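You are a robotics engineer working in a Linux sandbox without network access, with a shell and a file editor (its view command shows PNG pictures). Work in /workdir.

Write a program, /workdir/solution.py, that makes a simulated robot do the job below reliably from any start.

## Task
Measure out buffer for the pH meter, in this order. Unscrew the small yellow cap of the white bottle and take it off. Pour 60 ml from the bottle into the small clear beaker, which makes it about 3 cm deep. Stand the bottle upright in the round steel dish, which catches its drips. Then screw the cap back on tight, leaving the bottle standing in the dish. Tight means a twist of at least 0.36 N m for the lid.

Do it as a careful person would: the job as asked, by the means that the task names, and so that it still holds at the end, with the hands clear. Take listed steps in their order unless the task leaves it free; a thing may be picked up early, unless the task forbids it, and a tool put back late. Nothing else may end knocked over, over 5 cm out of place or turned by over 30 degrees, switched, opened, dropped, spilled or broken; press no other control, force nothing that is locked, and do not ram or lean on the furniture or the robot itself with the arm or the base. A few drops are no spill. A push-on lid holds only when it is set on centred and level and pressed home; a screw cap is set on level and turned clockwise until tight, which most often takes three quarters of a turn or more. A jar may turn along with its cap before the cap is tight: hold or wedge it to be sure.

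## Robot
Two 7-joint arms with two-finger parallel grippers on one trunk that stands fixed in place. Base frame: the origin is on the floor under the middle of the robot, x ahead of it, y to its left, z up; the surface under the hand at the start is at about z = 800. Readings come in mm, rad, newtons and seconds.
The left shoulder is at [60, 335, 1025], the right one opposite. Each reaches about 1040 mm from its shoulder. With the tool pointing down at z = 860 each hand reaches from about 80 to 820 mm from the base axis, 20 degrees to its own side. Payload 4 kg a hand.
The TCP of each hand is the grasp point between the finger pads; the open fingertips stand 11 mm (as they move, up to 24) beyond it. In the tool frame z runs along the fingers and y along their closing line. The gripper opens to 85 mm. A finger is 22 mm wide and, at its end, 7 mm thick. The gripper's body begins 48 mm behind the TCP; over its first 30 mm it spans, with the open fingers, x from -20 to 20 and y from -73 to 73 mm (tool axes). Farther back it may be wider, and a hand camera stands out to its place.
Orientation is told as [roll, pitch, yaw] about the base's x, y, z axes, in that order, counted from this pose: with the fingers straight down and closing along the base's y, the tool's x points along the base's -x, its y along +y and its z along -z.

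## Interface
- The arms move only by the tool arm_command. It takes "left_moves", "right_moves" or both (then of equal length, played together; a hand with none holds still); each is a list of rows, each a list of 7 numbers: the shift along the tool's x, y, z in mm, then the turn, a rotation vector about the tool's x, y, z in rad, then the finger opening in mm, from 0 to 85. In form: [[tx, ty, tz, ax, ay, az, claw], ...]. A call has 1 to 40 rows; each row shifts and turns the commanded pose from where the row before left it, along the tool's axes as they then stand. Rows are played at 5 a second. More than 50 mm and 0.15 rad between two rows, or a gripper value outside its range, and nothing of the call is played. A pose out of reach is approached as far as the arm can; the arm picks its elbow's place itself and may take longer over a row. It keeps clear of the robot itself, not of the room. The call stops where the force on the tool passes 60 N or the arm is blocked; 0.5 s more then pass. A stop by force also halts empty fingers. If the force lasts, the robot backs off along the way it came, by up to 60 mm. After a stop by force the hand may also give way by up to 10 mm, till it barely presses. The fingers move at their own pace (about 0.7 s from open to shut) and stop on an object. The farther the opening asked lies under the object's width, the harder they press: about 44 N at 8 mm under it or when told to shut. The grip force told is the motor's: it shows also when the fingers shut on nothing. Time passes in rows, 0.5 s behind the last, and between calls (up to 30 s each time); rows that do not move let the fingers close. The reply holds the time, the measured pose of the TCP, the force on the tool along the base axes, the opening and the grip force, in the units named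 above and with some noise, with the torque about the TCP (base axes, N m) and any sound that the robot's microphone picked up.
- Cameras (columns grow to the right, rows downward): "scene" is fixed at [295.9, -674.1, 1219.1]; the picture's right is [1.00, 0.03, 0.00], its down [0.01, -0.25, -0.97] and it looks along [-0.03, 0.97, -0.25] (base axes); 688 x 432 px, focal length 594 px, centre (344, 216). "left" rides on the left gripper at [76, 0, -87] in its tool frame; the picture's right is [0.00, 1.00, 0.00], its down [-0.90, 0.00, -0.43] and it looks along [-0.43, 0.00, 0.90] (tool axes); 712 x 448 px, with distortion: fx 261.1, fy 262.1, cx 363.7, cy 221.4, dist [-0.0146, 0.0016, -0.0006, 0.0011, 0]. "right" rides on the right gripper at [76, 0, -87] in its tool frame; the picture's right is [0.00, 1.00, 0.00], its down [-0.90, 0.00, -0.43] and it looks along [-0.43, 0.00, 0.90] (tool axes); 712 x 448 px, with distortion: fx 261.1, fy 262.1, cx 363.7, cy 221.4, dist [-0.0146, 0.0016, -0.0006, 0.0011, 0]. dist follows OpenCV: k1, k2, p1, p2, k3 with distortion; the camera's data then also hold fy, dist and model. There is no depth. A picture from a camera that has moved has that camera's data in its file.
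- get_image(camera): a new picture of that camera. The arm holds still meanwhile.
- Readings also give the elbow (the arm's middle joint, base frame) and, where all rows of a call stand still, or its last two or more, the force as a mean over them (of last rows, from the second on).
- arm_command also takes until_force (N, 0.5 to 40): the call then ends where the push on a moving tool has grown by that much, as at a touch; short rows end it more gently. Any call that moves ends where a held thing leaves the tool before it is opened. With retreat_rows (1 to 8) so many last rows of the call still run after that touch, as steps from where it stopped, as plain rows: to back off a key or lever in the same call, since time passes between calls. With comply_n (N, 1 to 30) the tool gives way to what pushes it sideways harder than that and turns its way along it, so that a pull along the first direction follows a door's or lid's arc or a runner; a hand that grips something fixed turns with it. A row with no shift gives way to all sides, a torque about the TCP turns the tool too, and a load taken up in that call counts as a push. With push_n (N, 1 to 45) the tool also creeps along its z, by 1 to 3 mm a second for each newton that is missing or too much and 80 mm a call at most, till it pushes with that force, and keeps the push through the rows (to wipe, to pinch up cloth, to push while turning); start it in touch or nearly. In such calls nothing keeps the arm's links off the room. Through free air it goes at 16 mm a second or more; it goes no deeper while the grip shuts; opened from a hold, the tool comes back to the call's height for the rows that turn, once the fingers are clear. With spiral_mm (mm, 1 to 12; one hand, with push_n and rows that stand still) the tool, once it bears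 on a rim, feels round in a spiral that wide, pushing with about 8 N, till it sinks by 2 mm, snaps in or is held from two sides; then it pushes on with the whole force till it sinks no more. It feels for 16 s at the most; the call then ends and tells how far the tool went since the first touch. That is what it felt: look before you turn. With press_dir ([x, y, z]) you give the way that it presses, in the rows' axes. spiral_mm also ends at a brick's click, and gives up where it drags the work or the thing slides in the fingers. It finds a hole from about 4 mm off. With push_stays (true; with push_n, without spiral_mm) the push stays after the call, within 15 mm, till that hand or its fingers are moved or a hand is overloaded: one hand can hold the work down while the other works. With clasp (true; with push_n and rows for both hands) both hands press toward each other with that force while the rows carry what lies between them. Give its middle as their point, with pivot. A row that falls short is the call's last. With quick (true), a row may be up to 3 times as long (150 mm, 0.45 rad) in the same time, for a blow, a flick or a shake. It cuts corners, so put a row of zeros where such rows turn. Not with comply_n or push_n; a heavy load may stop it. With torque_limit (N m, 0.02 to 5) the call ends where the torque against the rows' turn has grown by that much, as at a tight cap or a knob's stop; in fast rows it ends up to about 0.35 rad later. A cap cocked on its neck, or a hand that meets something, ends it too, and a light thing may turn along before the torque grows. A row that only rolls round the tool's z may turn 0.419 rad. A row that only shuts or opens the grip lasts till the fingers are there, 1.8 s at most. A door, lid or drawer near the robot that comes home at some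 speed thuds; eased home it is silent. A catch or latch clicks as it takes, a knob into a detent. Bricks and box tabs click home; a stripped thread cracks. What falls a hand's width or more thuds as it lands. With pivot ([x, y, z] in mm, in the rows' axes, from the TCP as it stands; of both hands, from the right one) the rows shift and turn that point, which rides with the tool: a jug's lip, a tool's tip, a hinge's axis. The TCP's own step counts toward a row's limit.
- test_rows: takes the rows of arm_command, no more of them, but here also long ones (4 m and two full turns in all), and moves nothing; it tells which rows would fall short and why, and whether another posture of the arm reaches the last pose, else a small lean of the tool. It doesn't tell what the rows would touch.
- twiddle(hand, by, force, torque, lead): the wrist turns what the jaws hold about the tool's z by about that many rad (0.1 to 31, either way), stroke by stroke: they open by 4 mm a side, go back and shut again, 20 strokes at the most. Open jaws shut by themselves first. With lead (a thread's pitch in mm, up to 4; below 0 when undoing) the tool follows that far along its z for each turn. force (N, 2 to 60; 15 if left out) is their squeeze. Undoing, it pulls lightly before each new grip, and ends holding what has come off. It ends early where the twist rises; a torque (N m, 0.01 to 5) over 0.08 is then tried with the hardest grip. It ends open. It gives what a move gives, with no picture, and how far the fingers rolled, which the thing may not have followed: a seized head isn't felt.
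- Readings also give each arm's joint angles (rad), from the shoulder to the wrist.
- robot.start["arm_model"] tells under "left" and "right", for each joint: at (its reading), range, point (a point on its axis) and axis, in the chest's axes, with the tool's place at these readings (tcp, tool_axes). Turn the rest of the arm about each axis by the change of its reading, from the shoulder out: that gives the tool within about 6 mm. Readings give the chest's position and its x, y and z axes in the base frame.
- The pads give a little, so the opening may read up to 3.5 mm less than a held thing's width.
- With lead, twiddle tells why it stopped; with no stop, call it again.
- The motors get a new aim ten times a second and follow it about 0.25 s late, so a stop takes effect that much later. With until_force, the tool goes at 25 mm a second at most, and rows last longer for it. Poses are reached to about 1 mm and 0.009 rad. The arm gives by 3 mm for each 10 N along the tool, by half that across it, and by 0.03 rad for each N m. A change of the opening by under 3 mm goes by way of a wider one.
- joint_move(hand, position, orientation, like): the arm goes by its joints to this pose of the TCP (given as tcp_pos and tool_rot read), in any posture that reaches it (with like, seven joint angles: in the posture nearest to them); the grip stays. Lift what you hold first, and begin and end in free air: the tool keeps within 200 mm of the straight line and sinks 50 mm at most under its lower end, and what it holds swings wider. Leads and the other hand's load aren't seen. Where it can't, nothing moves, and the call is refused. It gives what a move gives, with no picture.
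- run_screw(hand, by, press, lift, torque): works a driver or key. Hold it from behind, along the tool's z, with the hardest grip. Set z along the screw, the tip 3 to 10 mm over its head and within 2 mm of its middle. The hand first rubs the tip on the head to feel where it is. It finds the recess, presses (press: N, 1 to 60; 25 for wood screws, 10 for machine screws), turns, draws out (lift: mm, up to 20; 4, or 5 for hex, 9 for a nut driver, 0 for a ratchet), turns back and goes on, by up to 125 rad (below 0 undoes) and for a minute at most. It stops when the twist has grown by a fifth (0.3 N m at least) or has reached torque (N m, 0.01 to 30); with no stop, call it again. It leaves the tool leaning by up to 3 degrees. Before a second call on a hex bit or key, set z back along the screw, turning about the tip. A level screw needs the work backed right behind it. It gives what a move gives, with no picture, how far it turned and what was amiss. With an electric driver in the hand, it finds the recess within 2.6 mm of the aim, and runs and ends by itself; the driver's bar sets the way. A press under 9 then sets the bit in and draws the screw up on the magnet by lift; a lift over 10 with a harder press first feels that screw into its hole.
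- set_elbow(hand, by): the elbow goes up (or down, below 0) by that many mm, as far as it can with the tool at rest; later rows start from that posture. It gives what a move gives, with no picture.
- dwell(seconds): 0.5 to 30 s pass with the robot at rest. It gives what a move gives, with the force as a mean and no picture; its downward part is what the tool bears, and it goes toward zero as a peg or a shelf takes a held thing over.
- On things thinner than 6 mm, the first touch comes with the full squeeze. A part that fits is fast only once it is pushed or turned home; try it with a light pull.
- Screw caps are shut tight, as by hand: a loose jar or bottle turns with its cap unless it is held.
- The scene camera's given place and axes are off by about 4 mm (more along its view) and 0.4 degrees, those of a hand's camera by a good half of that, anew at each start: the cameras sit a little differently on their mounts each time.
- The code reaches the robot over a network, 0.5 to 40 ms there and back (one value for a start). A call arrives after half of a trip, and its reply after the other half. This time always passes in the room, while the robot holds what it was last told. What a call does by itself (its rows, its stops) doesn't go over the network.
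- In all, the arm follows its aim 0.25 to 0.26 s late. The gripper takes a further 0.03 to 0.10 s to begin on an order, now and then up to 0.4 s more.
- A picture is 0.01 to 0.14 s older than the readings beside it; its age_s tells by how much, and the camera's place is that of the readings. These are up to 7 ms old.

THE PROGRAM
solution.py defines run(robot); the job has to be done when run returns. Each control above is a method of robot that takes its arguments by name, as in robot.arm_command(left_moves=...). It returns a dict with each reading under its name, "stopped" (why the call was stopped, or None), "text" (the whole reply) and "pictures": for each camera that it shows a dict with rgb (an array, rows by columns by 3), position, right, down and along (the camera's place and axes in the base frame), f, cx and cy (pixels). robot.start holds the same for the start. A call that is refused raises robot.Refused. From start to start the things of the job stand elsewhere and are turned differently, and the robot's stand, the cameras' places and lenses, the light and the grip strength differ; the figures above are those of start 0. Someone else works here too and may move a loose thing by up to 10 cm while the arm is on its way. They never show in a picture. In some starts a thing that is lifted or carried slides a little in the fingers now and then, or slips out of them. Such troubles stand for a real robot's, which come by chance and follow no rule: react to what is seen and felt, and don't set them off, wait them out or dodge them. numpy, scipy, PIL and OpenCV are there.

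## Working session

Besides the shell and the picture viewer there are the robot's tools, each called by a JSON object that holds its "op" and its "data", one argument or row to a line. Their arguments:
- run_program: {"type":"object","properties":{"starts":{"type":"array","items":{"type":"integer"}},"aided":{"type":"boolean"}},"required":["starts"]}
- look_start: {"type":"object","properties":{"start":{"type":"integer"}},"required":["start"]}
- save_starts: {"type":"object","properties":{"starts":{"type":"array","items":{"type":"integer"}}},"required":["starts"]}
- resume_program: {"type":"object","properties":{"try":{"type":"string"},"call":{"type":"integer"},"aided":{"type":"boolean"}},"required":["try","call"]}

Start 0 reads:
t: 0.0
left_tcp_pos: [434.3, 150.6, 1099.2]
left_tool_rot: [0.0, 0.0, 0.0]
left_ft_force: [-0.2, -1.0, 0.0]
left_moment: [0.0, 0.03, 0.0]
left_opening: 85.1
left_grip_force: 0.1
left_joint angles: [-0.007, 0.304, -0.634, 1.389, 0.178, 1.506, 2.525]
left_elbow: [181.9, 334.5, 1426.1]
right_tcp_pos: [339.2, -162.3, 1207.5]
right_tool_rot: [0.0, 0.0, 0.0]
right_ft_force: [0.9, -0.4, 0.8]
right_moment: [-0.02, 0.02, 0.0]
right_opening: 85.2
right_grip_force: 0.0
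right_joint angles: [0.578, 0.045, 0.044, 1.295, -0.002, 1.801, 2.608]
right_elbow: [82.4, -320.9, 1445.8]
chest position: [0.1, -0.1, 1024.8]
chest axes: [[1.0, 0.0, 0.0], [0.0, 1.0, 0.0], [0.0, 0.0, 1.0]]
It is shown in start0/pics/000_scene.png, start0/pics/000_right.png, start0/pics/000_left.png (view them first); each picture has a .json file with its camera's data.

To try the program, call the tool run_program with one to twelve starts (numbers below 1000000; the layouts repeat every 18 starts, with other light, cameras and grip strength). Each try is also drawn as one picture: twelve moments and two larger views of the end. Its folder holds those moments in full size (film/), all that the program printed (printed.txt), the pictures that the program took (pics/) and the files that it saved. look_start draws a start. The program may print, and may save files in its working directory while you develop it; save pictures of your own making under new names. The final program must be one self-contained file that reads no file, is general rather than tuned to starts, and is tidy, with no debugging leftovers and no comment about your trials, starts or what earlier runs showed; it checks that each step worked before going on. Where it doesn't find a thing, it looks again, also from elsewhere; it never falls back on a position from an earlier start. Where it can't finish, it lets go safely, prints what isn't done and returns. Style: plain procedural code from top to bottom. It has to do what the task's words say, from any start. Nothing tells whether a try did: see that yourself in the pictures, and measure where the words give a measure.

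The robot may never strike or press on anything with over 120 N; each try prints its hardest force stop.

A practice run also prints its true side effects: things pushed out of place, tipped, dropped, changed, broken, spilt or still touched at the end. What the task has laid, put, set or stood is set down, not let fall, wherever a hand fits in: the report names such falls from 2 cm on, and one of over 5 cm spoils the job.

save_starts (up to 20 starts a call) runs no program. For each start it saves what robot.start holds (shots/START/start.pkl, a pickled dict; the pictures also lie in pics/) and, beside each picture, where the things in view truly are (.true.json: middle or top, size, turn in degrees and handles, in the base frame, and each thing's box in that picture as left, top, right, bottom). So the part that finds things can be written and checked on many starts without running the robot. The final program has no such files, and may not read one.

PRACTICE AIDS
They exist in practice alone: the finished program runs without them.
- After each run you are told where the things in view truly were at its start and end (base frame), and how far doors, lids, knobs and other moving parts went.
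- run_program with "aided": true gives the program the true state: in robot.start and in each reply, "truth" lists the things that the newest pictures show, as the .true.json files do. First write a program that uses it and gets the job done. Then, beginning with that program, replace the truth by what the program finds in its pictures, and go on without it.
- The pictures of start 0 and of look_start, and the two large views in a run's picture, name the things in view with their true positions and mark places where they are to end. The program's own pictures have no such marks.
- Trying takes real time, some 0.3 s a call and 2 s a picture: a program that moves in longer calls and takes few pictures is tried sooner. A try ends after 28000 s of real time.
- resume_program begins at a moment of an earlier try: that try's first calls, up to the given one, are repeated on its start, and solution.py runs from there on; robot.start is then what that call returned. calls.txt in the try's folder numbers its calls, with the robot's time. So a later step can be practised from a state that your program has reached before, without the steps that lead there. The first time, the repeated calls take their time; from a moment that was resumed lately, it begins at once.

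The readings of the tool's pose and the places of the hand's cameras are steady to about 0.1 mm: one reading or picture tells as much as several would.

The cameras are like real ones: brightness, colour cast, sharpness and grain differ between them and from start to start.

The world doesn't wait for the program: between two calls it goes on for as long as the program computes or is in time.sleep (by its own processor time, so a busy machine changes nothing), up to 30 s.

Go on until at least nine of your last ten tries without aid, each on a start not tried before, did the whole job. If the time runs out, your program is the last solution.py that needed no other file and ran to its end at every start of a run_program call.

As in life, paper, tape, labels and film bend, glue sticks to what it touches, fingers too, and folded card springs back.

```bash
cd /workdir; ls -laR . | head -50; cat start0/pics/*.json; nproc; free -g; python3 -c "import cv2, numpy, scipy; print(cv2.__version__, numpy.__version__, scipy.__version__)"
```

```text
.:
total 16
drwxr-xr-x  4 agent agent 4096 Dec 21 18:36 .
drwxr-xr-x 22 root  root  4096 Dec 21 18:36 ..
drwxr-xr-x  2 agent agent 4096 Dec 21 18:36 pics
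drwxr-xr-x  3 agent agent 4096 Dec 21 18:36 start0

./pics:
total 8
drwxr-xr-x 2 agent agent 4096 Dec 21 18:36 .
drwxr-xr-x 4 agent agent 4096 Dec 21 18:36 ..

./start0:
total 12
drwxr-xr-x 3 agent agent 4096 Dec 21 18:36 .
drwxr-xr-x 4 agent agent 4096 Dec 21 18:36 ..
drwxr-xr-x 2 agent agent 4096 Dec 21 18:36 pics

./start0/pics:
total 1160
drwxr-xr-x 2 agent agent   4096 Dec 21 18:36 .
drwxr-xr-x 3 agent agent   4096 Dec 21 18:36 ..
-rw-r--r-- 1 agent agent    270 Jan  1  1970 000_left.json
-rw-r--r-- 1 agent agent 386935 Jan  1  1970 000_left.png
-rw-r--r-- 1 agent agent    275 Jan  1  1970 000_right.json
-rw-r--r-- 1 agent agent 388083 Jan  1  1970 000_right.png
-rw-r--r-- 1 agent agent    195 Jan  1  1970 000_scene.json
-rw-r--r-- 1 agent agent 387422 Jan  1  1970 000_scene.png
{"position": [358.8, 151.0, 1186.2], "right": [0.0009, 1.0, -0.0002], "down": [0.9028, -0.0007, 0.43], "along": [0.43, -0.0006, -0.9028], "f": 261.1, "cx": 363.7, "cy": 221.4, "fy": 262.1, "dist": [-0.0146, 0.0016, -0.0006, 0.0011, 0], "model": "radial", "age_s": 0.046}{"position": [262.6, -163.2, 1293.1], "right": [0.0007, 1.0, -0.0004], "down": [0.9029, -0.0006, 0.4299], "along": [0.4299, -0.0007, -0.9029], "f": 261.1, "cx": 363.7, "cy": 221.4, "fy": 262.1, "dist": [-0.0146, 0.0016, -0.0006, 0.0011, 0], "model": "radial", "age_s": 0.034}{"position": [295.9, -674.1, 1219.1], "right": [0.9996, 0.027, 0.0], "down": [0.0067, -0.2488, -0.9685], "along": [-0.0261, 0.9682, -0.2489], "f": 593.5, "cx": 344.0, "cy": 216.0, "age_s": 0.029}2
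               total        used        free      shared  buff/cache   available
Mem:               3           0           3           0           0           3
Swap:              0           0           0
4.12.0 2.3.5 1.16.1
```

View /workdir/start0/pics/000_scene.png

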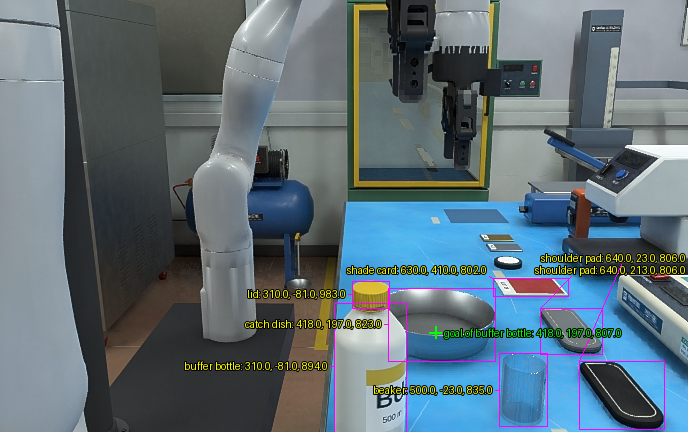

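View /workdir/start0/pics/000_right.png

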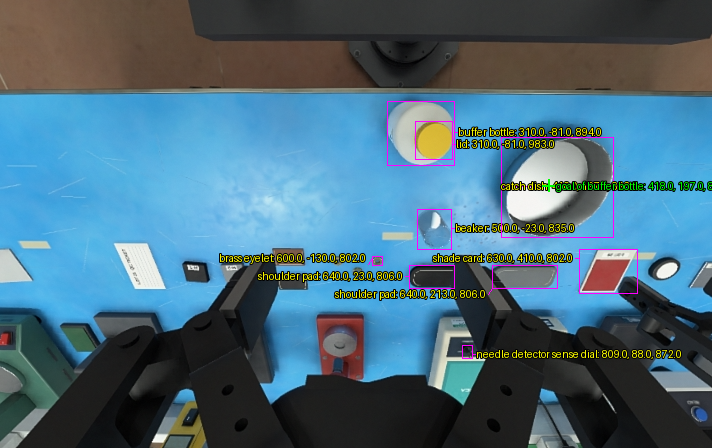

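View /workdir/start0/pics/000_left.png

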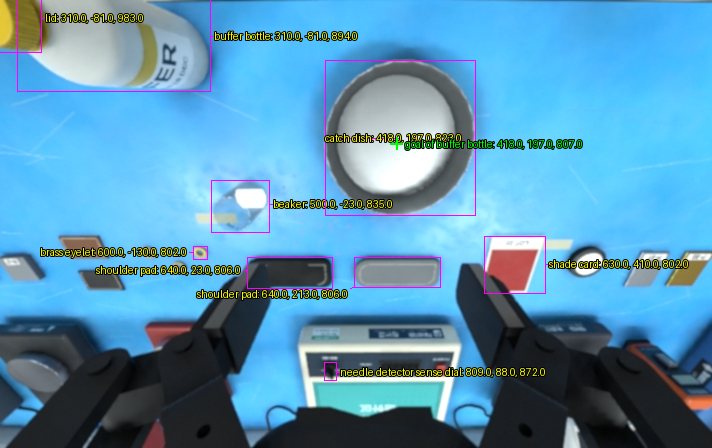

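{"op": "save_starts", "data": {
  "starts": [0,1,2,3,4,5,6,7,8,9,10,11,12,13,14,15,16,17]
}}

```text
shots/0: start.pkl, pics/000_scene.true.json, pics/000_right.true.json, pics/000_left.true.json
shots/1: start.pkl, pics/000_scene.true.json, pics/000_right.true.json, pics/000_left.true.json
shots/2: start.pkl, pics/000_scene.true.json, pics/000_right.true.json, pics/000_left.true.json
shots/3: start.pkl, pics/000_scene.true.json, pics/000_right.true.json, pics/000_left.true.json
shots/4: start.pkl, pics/000_scene.true.json, pics/000_right.true.json, pics/000_left.true.json
shots/5: start.pkl, pics/000_scene.true.json, pics/000_right.true.json, pics/000_left.true.json
shots/6: start.pkl, pics/000_scene.true.json, pics/000_right.true.json, pics/000_left.true.json
shots/7: start.pkl, pics/000_scene.true.json, pics/000_right.true.json, pics/000_left.true.json
shots/8: start.pkl, pics/000_scene.true.json, pics/000_right.true.json, pics/000_left.true.json
shots/9: start.pkl, pics/000_scene.true.json, pics/000_right.true.json, pics/000_left.true.json
shots/10: start.pkl, pics/000_scene.true.json, pics/000_right.true.json, pics/000_left.true.json
shots/11: start.pkl, pics/000_scene.true.json, pics/000_right.true.json, pics/000_left.true.json
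shots/12: start.pkl, pics/000_scene.true.json, pics/000_right.true.json, pics/000_left.true.json
shots/13: start.pkl, pics/000_scene.true.json, pics/000_right.true.json, pics/000_left.true.json
shots/14: start.pkl, pics/000_scene.true.json, pics/000_right.true.json, pics/000_left.true.json
shots/15: start.pkl, pics/000_scene.true.json, pics/000_right.true.json, pics/000_left.true.json
shots/16: start.pkl, pics/000_scene.true.json, pics/000_right.true.json, pics/000_left.true.json
shots/17: start.pkl, pics/000_scene.true.json, pics/000_right.true.json, pics/000_left.true.json
```

```bash
cd /workdir; ls shots/0 shots/0/pics; cat shots/0/pics/000_right.true.json; echo; python3 -c "
import pickle
s=pickle.load(open('shots/0/start.pkl','rb'))
for k,v in s.items():
    if k=='pictures':
        for c,p in v.items(): print(c,{a:(b if a!='rgb' else b.shape) for a,b in p.items()})
    else: print(k,repr(v))
"
```

```text
shots/0:
pics
start.pkl

shots/0/pics:
000_left.json
000_left.png
000_left.true.json
000_right.json
000_right.png
000_right.true.json
000_scene.json
000_scene.png
000_scene.true.json
{"time_s": 0.0, "things": [{"name": "buffer bottle", "centre": [310.0, -81.0, 894.0], "size": [80.0, 80.0, 188.0], "yaw": 93.0, "tilt": 0, "foot_top_z": [800.0, 988.0], "box": [387, 101, 454, 165]}, {"name": "beaker", "centre": [500.0, -23.0, 835.0], "size": [52.0, 52.0, 70.0], "yaw": 68.0, "tilt": 0, "foot_top_z": [800.0, 870.0], "box": [417, 209, 451, 249]}, {"name": "catch dish", "centre": [418.0, 197.0, 823.0], "size": [190.0, 190.0, 46.0], "yaw": 122.0, "tilt": 0, "foot_top_z": [800.0, 846.0], "box": [501, 137, 613, 237]}, {"name": "lid", "centre": [310.0, -81.0, 983.0], "size": [40.0, 40.0, 16.0], "yaw": 93.0, "tilt": 0, "foot_top_z": [975.0, 991.0], "box": [415, 121, 452, 159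]}, {"name": "shoulder pad", "centre": [640.0, 213.0, 806.0], "corners": [[615.0, 280.0, 804.0], [618.0, 143.0, 806.0], [662.0, 143.0, 806.0], [665.0, 280.0, 803.0]], "top_z": 812.0, "box": [492, 265, 557, 288]}, {"name": "shoulder pad", "centre": [640.0, 23.0, 806.0], "corners": [[615.0, 90.0, 804.0], [618.0, -47.0, 806.0], [662.0, -47.0, 806.0], [665.0, 90.0, 803.0]], "top_z": 812.0, "box": [409, 265, 454, 288]}, {"name": "shade card", "centre": [630.0, 410.0, 802.0], "size": [90.0, 120.0, 5.0], "yaw": -90.0, "tilt": 0, "foot_top_z": [800.0, 805.0], "box": [579, 249, 637, 293]}, {"name": "brass eyelet", "centre": [600.0, -130.0, 802.0], "size": [22.0, 22.0, 4.0], "yaw": 90.0, "tilt": 0, "foot_top_z": [800.0, 804.0], "box": [372, 256, 382, 265]}, {"name": "needle detector sense dial", "centre": [809.0, 88.0, 872.0], "handles": [[809.0, 88.0, 878.0]], "moves": "turns", "axis": [0.0, 0.0, -1.0], "pivot": [809.0, 88.0, 861.0], "now": 0.0, "shut_open": [0.0, 60.0], "box": [462, 345, 472, 358]}]}
stopped None
text 't: 0.0\nleft_tcp_pos: [434.3, 150.6, 1099.2]\nleft_tool_rot: [0.0, 0.0, 0.0]\nleft_ft_force: [-0.2, -1.0, 0.0]\nleft_moment: [0.0, 0.03, 0.0]\nleft_opening: 85.1\nleft_grip_force: 0.1\nleft_joint angles: [-0.007, 0.304, -0.634, 1.389, 0.178, 1.506, 2.525]\nleft_elbow: [181.9, 334.5, 1426.1]\nright_tcp_pos: [339.2, -162.3, 1207.5]\nright_tool_rot: [0.0, 0.0, 0.0]\nright_ft_force: [0.9, -0.4, 0.8]\nright_moment: [-0.02, 0.02, 0.0]\nright_opening: 85.2\nright_grip_force: 0.0\nright_joint angles: [0.578, 0.045, 0.044, 1.295, -0.002, 1.801, 2.608]\nright_elbow: [82.4, -320.9, 1445.8]\nchest position: [0.1, -0.1, 1024.8]\nchest axes: [[1.0, 0.0, 0.0], [0.0, 1.0, 0.0], [0.0, 0.0, 1.0]]'
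t 0.0
left_tcp_pos [434.3, 150.6, 1099.2]
left_tool_rot [0.0, 0.0, 0.0]
left_ft_force [-0.2, -1.0, 0.0]
left_moment [0.0, 0.03, 0.0]
left_opening 85.1
left_grip_force 0.1
left_joint angles [-0.007, 0.304, -0.634, 1.389, 0.178, 1.506, 2.525]
left_elbow [181.9, 334.5, 1426.1]
right_tcp_pos [339.2, -162.3, 1207.5]
right_tool_rot [0.0, 0.0, 0.0]
right_ft_force [0.9, -0.4, 0.8]
right_moment [-0.02, 0.02, 0.0]
right_opening 85.2
right_grip_force 0.0
right_joint angles [0.578, 0.045, 0.044, 1.295, -0.002, 1.801, 2.608]
right_elbow [82.4, -320.9, 1445.8]
chest position [0.1, -0.1, 1024.8]
chest axes [[1.0, 0.0, 0.0], [0.0, 1.0, 0.0], [0.0, 0.0, 1.0]]
scene {'position': array([ 295.9, -674.1, 1219.1]), 'right': array([0.9996, 0.027 , 0.    ]), 'down': array([ 0.0067, -0.2488, -0.9685]), 'along': array([-0.0261,  0.9682, -0.2489]), 'f': 593.5, 'cx': 344.0, 'cy': 216.0, 'age_s': 0.029, 'rgb': (432, 688, 3)}
right {'position': array([ 262.6, -163.2, 1293.1]), 'right': array([ 7.e-04,  1.e+00, -4.e-04]), 'down': array([ 9.029e-01, -6.000e-04,  4.299e-01]), 'along': array([ 4.299e-01, -7.000e-04, -9.029e-01]), 'f': 261.1, 'cx': 363.7, 'cy': 221.4, 'fy': 262.1, 'dist': array([-0.0146,  0.0016, -0.0006,  0.0011,  0.    ]), 'model': 'radial', 'age_s': 0.034, 'rgb': (448, 712, 3)}
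left {'position': array([ 358.8,  151. , 1186.2]), 'right': array([ 9.e-04,  1.e+00, -2.e-04]), 'down': array([ 9.028e-01, -7.000e-04,  4.300e-01]), 'along': array([ 4.300e-01, -6.000e-04, -9.028e-01]), 'f': 261.1, 'cx': 363.7, 'cy': 221.4, 'fy': 262.1, 'dist': array([-0.0146,  0.0016, -0.0006,  0.0011,  0.    ]), 'model': 'radial', 'age_s': 0.046, 'rgb': (448, 712, 3)}
arm_model {'left': {'at': [-0.00663, 0.30351, -0.63321, 1.38841, 0.1782, 1.50674, 2.52567], 'range': [[-3.05433, 3.05433], [-2.19911, 2.19911], [-3.05433, 3.05433], [0.03491, 2.53073], [-3.05433, 3.05433], [-2.04204, 2.04204], [-3.05433, 3.05433]], 'point': [[60.0, 330.0, -128.4], [60.0, 335.4, 0.0], [122.8, 342.2, 200.8], [182.1, 337.4, 402.7], [348.3, 212.1, 390.5], [434.5, 150.9, 383.7], [434.4, 150.7, 216.3]], 'axis': [[0.0, 0.0, -1.0], [-0.0066, 1.0, 0.0], [0.2988, 0.002, 0.9543], [0.5593, 0.8099, -0.1768], [0.8146, -0.5765, -0.0638], [0.5777, 0.8163, 0.0001], [0.0002, 0.0, -1.0]], 'slides': [False, False, False, False, False, False, False], 'tcp': [434.4, 150.7, 74.2], 'tool_axes': [[-1.0, 0.0, -0.0002], [0.0, 1.0, 0.0], [0.0002, 0.0, -1.0]]}, 'right': {'at': [0.57683, 0.04573, 0.04346, 1.29486, -0.00209, 1.80101, 2.6077], 'range': [[-3.05433, 3.05433], [-2.19911, 2.19911], [-3.05433, 3.05433], [0.03491, 2.53073], [-3.05433, 3.05433], [-2.04204, 2.04204], [-3.05433, 3.05433]], 'point': [[60.0, -330.0, -128.4], [62.9, -334.5, 0.0], [74.5, -334.6, 210.2], [79.3, -323.9, 420.3], [250.8, -215.1, 467.9], [339.4, -162.4, 492.0], [339.4, -162.3, 324.6]], 'axis': [[0.0, 0.0, 1.0], [-0.5454, 0.8382, 0.0], [-0.0384, -0.025, -0.999], [-0.5085, 0.861, -0.002], [-0.8381, -0.4955, -0.2282], [-0.509, 0.8608, 0.0001], [0.0, -0.0001, 1.0]], 'slides': [False, False, False, False, False, False, False], 'tcp': [339.4,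 -162.3, 182.5], 'tool_axes': [[-1.0, -0.0001, 0.0], [-0.0001, 1.0, 0.0001], [0.0, 0.0001, -1.0]]}}
```

```bash
cd /workdir; cat > summ.py <<'E'
import pickle,json,glob,numpy as np,sys
from PIL import Image
for i in range(18):
    s=pickle.load(open(f'shots/{i}/start.pkl','rb'))
    th={}
    for c in ['scene','left','right']:
        for t in json.load(open(f'shots/{i}/pics/000_{c}.true.json'))['things']:
            th.setdefault(t['name'],t)
    print(i,s['left_tcp_pos'],s['right_tcp_pos'],s['left_tool_rot'],s['chest position'],s['pictures']['scene']['position'],s['pictures']['scene']['along'],s['pictures']['scene']['f'],s['pictures']['left']['f'])
    for n in ['buffer bottle','lid','beaker','catch dish']:
        t=th.get(n)
        print('    ',n,t and (t['centre'],t['size'],t['yaw'],t['foot_top_z']))
    print('    ',[n for n in th if n not in ['buffer bottle','lid','beaker','catch dish']])
for k in range(3):
    W=Image.new('RGB',(712*3,448*6))
    for j in range(6):
        s=pickle.load(open(f'shots/{k*6+j}/start.pkl','rb'))
        for m,c in enumerate(['scene','left','right']):
            W.paste(Image.fromarray(s['pictures'][c]['rgb']),(712*m,448*j))
    W.resize((1602,2016)).save(f'pics/over{k}.png')
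E
python3 summ.py
```

```text
0 [434.3, 150.6, 1099.2] [339.2, -162.3, 1207.5] [0.0, 0.0, 0.0] [0.1, -0.1, 1024.8] [ 295.9 -674.1 1219.1] [-0.0261  0.9682 -0.2489] 593.5 261.1
     buffer bottle ([310.0, -81.0, 894.0], [80.0, 80.0, 188.0], 93.0, [800.0, 988.0])
     lid ([310.0, -81.0, 983.0], [40.0, 40.0, 16.0], 93.0, [975.0, 991.0])
     beaker ([500.0, -23.0, 835.0], [52.0, 52.0, 70.0], 68.0, [800.0, 870.0])
     catch dish ([418.0, 197.0, 823.0], [190.0, 190.0, 46.0], 122.0, [800.0, 846.0])
     ['shoulder pad', 'shade card', 'brass eyelet', 'needle detector sense dial']
1 [344.6, 420.3, 1195.6] [375.0, 30.6, 1099.3] [0.0, 0.0, 0.0] [-0.0, -0.0, 1024.7] [ -69.1  897.5 1323.6] [ 0.4974 -0.7512 -0.4339] 470.0 261.1
     buffer bottle ([485.0, 203.0, 894.0], [80.0, 80.0, 188.0], 14.0, [800.0, 988.0])
     lid ([485.0, 203.0, 983.0], [40.0, 40.0, 16.0], 14.0, [975.0, 991.0])
     beaker ([527.0, 15.0, 835.0], [52.0, 52.0, 70.0], 44.0, [800.0, 870.0])
     catch dish ([391.0, 467.0, 823.0], [190.0, 190.0, 46.0], 81.0, [800.0, 846.0])
     ['brass eyelet', 'shoulder pad']
2 [459.4, 20.3, 1186.5] [342.8, -306.5, 1177.4] [0.0, 0.0, 0.002] [-0.2, 0.0, 1024.7] [ 838.8  448.9 1320.8] [-0.6624 -0.6527 -0.3677] 593.5 261.1
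     buffer bottle ([340.0, -261.0, 894.0], [80.0, 80.0, 188.0], 25.0, [800.0, 988.0])
     lid ([340.0, -261.0, 983.0], [40.0, 40.0, 16.0], 25.0, [975.0, 991.0])
     beaker ([559.0, -156.0, 835.0], [52.0, 52.0, 70.0], 98.0, [800.0, 870.0])
     catch dish ([365.0, 52.0, 823.0], [190.0, 190.0, 46.0], 82.0, [800.0, 846.0])
     ['shoulder pad']
3 [423.1, 180.2, 1141.5] [421.3, -183.8, 1099.5] [0.0, 0.0, 0.0] [0.0, -0.0, 1024.6] [1033.4  574.2 1305.8] [-0.7493 -0.5584 -0.3561] 593.5 261.1
     buffer bottle ([500.0, -74.0, 894.0], [80.0, 80.0, 188.0], -28.0, [800.0, 988.0])
     lid ([500.0, -74.0, 983.0], [40.0, 40.0, 16.0], -28.0, [975.0, 991.0])
     beaker ([508.0, -248.0, 835.0], [52.0, 52.0, 70.0], 172.0, [800.0, 870.0])
     catch dish ([448.0, 295.0, 823.0], [190.0, 190.0, 46.0], 62.0, [800.0, 846.0])
     ['brass eyelet', 'leather tab', 'shoulder pad']
4 [346.9, 301.9, 1210.9] [375.7, -19.2, 1098.9] [0.0, 0.0, 0.0] [-0.0, -0.0, 1024.7] [  97.1 1024.6 1337.8] [ 0.2509 -0.8654 -0.4337] 473.3 261.1
     buffer bottle ([475.0, 89.0, 894.0], [80.0, 80.0, 188.0], 134.0, [800.0, 988.0])
     lid ([475.0, 89.0, 983.0], [40.0, 40.0, 16.0], 134.0, [975.0, 991.0])
     beaker ([304.0, -48.0, 835.0], [52.0, 52.0, 70.0], -23.0, [800.0, 870.0])
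     catch dish ([323.0, 466.0, 823.0], [190.0, 190.0, 46.0], 92.0, [800.0, 846.0])
     ['brass eyelet', 'shoulder pad', 'leather tab']
5 [424.1, 177.5, 1099.1] [348.1, -143.0, 1168.9] [0.0, 0.0, 0.0] [0.1, 0.0, 1024.9] [ 258.5 -733.1 1213.5] [ 0.1085  0.9593 -0.2609] 566.4 261.1
     buffer bottle ([473.0, 28.0, 894.0], [80.0, 80.0, 188.0], 172.0, [800.0, 988.0])
     lid ([473.0, 28.0, 983.0], [40.0, 40.0, 16.0], 172.0, [975.0, 991.0])
     beaker ([497.0, -146.0, 835.0], [52.0, 52.0, 70.0], 160.0, [800.0, 870.0])
     catch dish ([330.0, 192.0, 823.0], [190.0, 190.0, 46.0], -84.0, [800.0, 846.0])
     ['brass eyelet', 'shoulder pad', 'leather tab']
6 [542.8, 25.3, 1129.7] [445.0, -468.2, 1150.0] [0.0, 0.0, 0.0] [-0.0, -0.1, 1025.0] [ 965.1 -713.  1162.9] [-0.7207  0.6608 -0.2093] 530.5 261.1
     buffer bottle ([393.0, -133.0, 894.0], [80.0, 80.0, 188.0], -66.0, [800.0, 988.0])
     lid ([393.0, -133.0, 983.0], [40.0, 40.0, 16.0], -66.0, [975.0, 991.0])
     beaker ([459.0, -447.0, 835.0], [52.0, 52.0, 70.0], 114.0, [800.0, 870.0])
     catch dish ([346.0, 175.0, 823.0], [190.0, 190.0, 46.0], 9.0, [800.0, 846.0])
     ['shoulder pad', 'brass eyelet', 'needle detector sense dial', 'tread block', 'leather tab', 'eyelet press ram', 'hardness tester head']
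7 [361.0, 105.9, 1158.8] [317.7, -201.5, 1216.3] [0.0, 0.0, 0.0] [0.0, -0.1, 1024.6] [ 672.9 -759.2 1186.3] [-0.4054  0.8834 -0.2353] 498.0 261.1
     buffer bottle ([573.0, -211.0, 894.0], [80.0, 80.0, 188.0], -56.0, [800.0, 988.0])
     lid ([573.0, -211.0, 983.0], [40.0, 40.0, 16.0], -56.0, [975.0, 991.0])
     beaker ([436.0, -275.0, 835.0], [52.0, 52.0, 70.0], 123.0, [800.0, 870.0])
     catch dish ([423.0, 351.0, 823.0], [190.0, 190.0, 46.0], -141.0, [800.0, 846.0])
     []
8 [372.3, 53.8, 1198.2] [375.0, -265.9, 1175.5] [0.0, 0.0, 0.0] [0.0, 0.1, 1024.9] [  735.6 -1246.6  1424. ] [-0.2948  0.8788 -0.3753] 593.5 261.1
     buffer bottle ([483.0, -207.0, 894.0], [80.0, 80.0, 188.0], 156.0, [800.0, 988.0])
     lid ([483.0, -207.0, 983.0], [40.0, 40.0, 16.0], 156.0, [975.0, 991.0])
     beaker ([533.0, -457.0, 835.0], [52.0, 52.0, 70.0], 141.0, [800.0, 870.0])
     catch dish ([380.0, 331.0, 823.0], [190.0, 190.0, 46.0], -168.0, [800.0, 846.0])
     ['leather tab', 'brass eyelet']
9 [327.0, 186.2, 1214.1] [436.3, -145.6, 1099.2] [0.0, 0.0, 0.0] [0.0, -0.0, 1024.7] [ 826.4  830.2 1210.3] [-0.5912 -0.7671 -0.2491] 593.5 261.1
     buffer bottle ([439.0, -11.0, 894.0], [80.0, 80.0, 188.0], -17.0, [800.0, 988.0])
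     lid ([439.0, -11.0, 983.0], [40.0, 40.0, 16.0], -17.0, [975.0, 991.0])
     beaker ([281.0, -132.0, 835.0], [52.0, 52.0, 70.0], -83.0, [800.0, 871.0])
     catch dish ([423.0, 334.0, 823.0], [190.0, 190.0, 46.0], -54.0, [800.0, 846.0])
     ['brass eyelet', 'leather tab', 'shoulder pad', 'eyelet press ram']
10 [456.4, 56.5, 1189.1] [392.1, -240.2, 1119.1] [0.0, -0.002, 0.002] [0.0, -0.0, 1024.8] [1054.3  447.2 1318. ] [-0.7868 -0.4845 -0.3824] 593.5 261.1
     buffer bottle ([303.0, -142.0, 894.0], [80.0, 80.0, 188.0], -153.0, [800.0, 988.0])
     lid ([303.0, -142.0, 983.0], [40.0, 40.0, 16.0], -153.0, [975.0, 991.0])
     beaker ([528.0, -268.0, 835.0], [52.0, 52.0, 70.0], 83.0, [800.0, 870.0])
     catch dish ([425.0, 242.0, 823.0], [190.0, 190.0, 46.0], -45.0, [800.0, 846.0])
     ['brass eyelet', 'leather tab', 'shoulder pad']
11 [455.8, 60.0, 1180.0] [372.3, -269.9, 1135.4] [-0.002, -0.001, 0.002] [-0.0, -0.1, 1024.7] [1091.   584.8 1316.8] [-0.7576 -0.5541 -0.3451] 593.5 261.1
     buffer bottle ([410.0, -164.0, 894.0], [80.0, 80.0, 188.0], 95.0, [800.0, 988.0])
     lid ([410.0, -164.0, 983.0], [40.0, 40.0, 16.0], 95.0, [975.0, 991.0])
     beaker ([583.0, -250.0, 835.0], [52.0, 52.0, 70.0], -18.0, [800.0, 870.0])
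     catch dish ([445.0, 316.0, 823.0], [190.0, 190.0, 46.0], 129.0, [800.0, 846.0])
     ['leather tab', 'brass eyelet', 'shoulder pad']
12 [459.8, -10.8, 1149.5] [375.1, -502.5, 1135.9] [-0.002, 0.0, 0.002] [-0.1, 0.1, 1024.7] [1456.6   -7.1 1316.7] [-0.9532 -0.1377 -0.2691] 593.5 261.1
     buffer bottle ([302.0, -289.0, 894.0], [80.0, 80.0, 188.0], -7.0, [800.0, 988.0])
     lid ([302.0, -289.0, 983.0], [40.0, 40.0, 16.0], -7.0, [975.0, 991.0])
     beaker ([475.0, -429.0, 835.0], [52.0, 52.0, 70.0], -161.0, [800.0, 870.0])
     catch dish ([453.0, 32.0, 823.0], [190.0, 190.0, 46.0], -89.0, [800.0, 846.0])
     ['brass eyelet', 'shoulder pad', 'tread block', 'lot card', 'eyelet press ram']
13 [452.1, 467.5, 1132.7] [459.6, 14.9, 1147.4] [0.0, 0.0, 0.0] [-0.1, 0.0, 1024.7] [ 819.5 -402.1 1333.5] [-0.6387  0.6623 -0.3917] 593.5 261.1
     buffer bottle ([516.0, 160.0, 894.0], [80.0, 80.0, 188.0], 14.0, [800.0, 988.0])
     lid ([516.0, 160.0, 983.0], [40.0, 40.0, 16.0], 14.0, [975.0, 991.0])
     beaker ([341.0, 33.0, 835.0], [52.0, 52.0, 70.0], -94.0, [800.0, 870.0])
     catch dish ([394.0, 453.0, 823.0], [190.0, 190.0, 46.0], -83.0, [800.0, 846.0])
     ['calibration tile', 'shade card', 'shoulder pad', 'colour meter read button', 'brass eyelet', 'colour meter power switch', 'plated coupon']
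14 [320.3, 197.5, 1224.0] [438.8, -136.1, 1099.0] [0.0, 0.0, 0.0] [-0.0, -0.2, 1024.9] [ 652.4 1315.2 1291.2] [-0.2669 -0.9292 -0.2555] 593.5 261.1
     buffer bottle ([448.0, 78.0, 894.0], [80.0, 80.0, 188.0], 166.0, [800.0, 988.0])
     lid ([448.0, 78.0, 983.0], [40.0, 40.0, 16.0], 166.0, [975.0, 991.0])
     beaker ([489.0, -256.0, 835.0], [52.0, 52.0, 70.0], 159.0, [800.0, 870.0])
     catch dish ([405.0, 389.0, 823.0], [190.0, 190.0, 46.0], 50.0, [800.0, 846.0])
     ['brass eyelet', 'leather tab', 'shoulder pad']
15 [348.6, 141.8, 1203.4] [418.1, -191.5, 1133.2] [0.0, 0.0, 0.0] [-0.1, 0.0, 1024.9] [ 974.5  411.8 1266.6] [-0.798  -0.4944 -0.3446] 538.9 261.1
     buffer bottle ([487.0, -78.0, 894.0], [80.0, 80.0, 188.0], -44.0, [800.0, 988.0])
     lid ([487.0, -78.0, 983.0], [40.0, 40.0, 16.0], -44.0, [975.0, 991.0])
     beaker ([288.0, -144.0, 835.0], [52.0, 52.0, 70.0], 157.0, [800.0, 870.0])
     catch dish ([445.0, 164.0, 823.0], [190.0, 190.0, 46.0], -64.0, [800.0, 846.0])
     ['brass eyelet', 'leather tab', 'shoulder pad']
16 [543.1, 19.9, 1099.2] [369.2, -398.9, 1173.3] [0.0, 0.0, 0.0] [0.1, 0.0, 1024.8] [ 567.1 -829.4 1264.6] [-0.3101  0.889  -0.3368] 559.8 261.1
     buffer bottle ([367.0, -278.0, 894.0], [80.0, 80.0, 188.0], -157.0, [800.0, 988.0])
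     lid ([367.0, -278.0, 983.0], [40.0, 40.0, 16.0], -157.0, [975.0, 991.0])
     beaker ([492.0, -262.0, 835.0], [52.0, 52.0, 70.0], 2.0, [800.0, 870.0])
     catch dish ([419.0, 172.0, 823.0], [190.0, 190.0, 46.0], -172.0, [800.0, 846.0])
     ['shoulder pad', 'brass eyelet', 'needle detector sense dial', 'eyelet press ram']
17 [371.8, 56.4, 1159.1] [380.9, -257.9, 1194.2] [0.0, 0.0, 0.0] [0.1, 0.1, 1024.8] [ 882.4  449.1 1316.2] [-0.6816 -0.6093 -0.4053] 537.5 261.1
     buffer bottle ([372.0, -71.0, 894.0], [80.0, 80.0, 188.0], -12.0, [800.0, 988.0])
     lid ([372.0, -71.0, 983.0], [40.0, 40.0, 16.0], -12.0, [975.0, 991.0])
     beaker ([423.0, -290.0, 835.0], [52.0, 52.0, 70.0], 150.0, [800.0, 870.0])
     catch dish ([470.0, 106.0, 823.0], [190.0, 190.0, 46.0], -13.0, [800.0, 846.0])
     []
```

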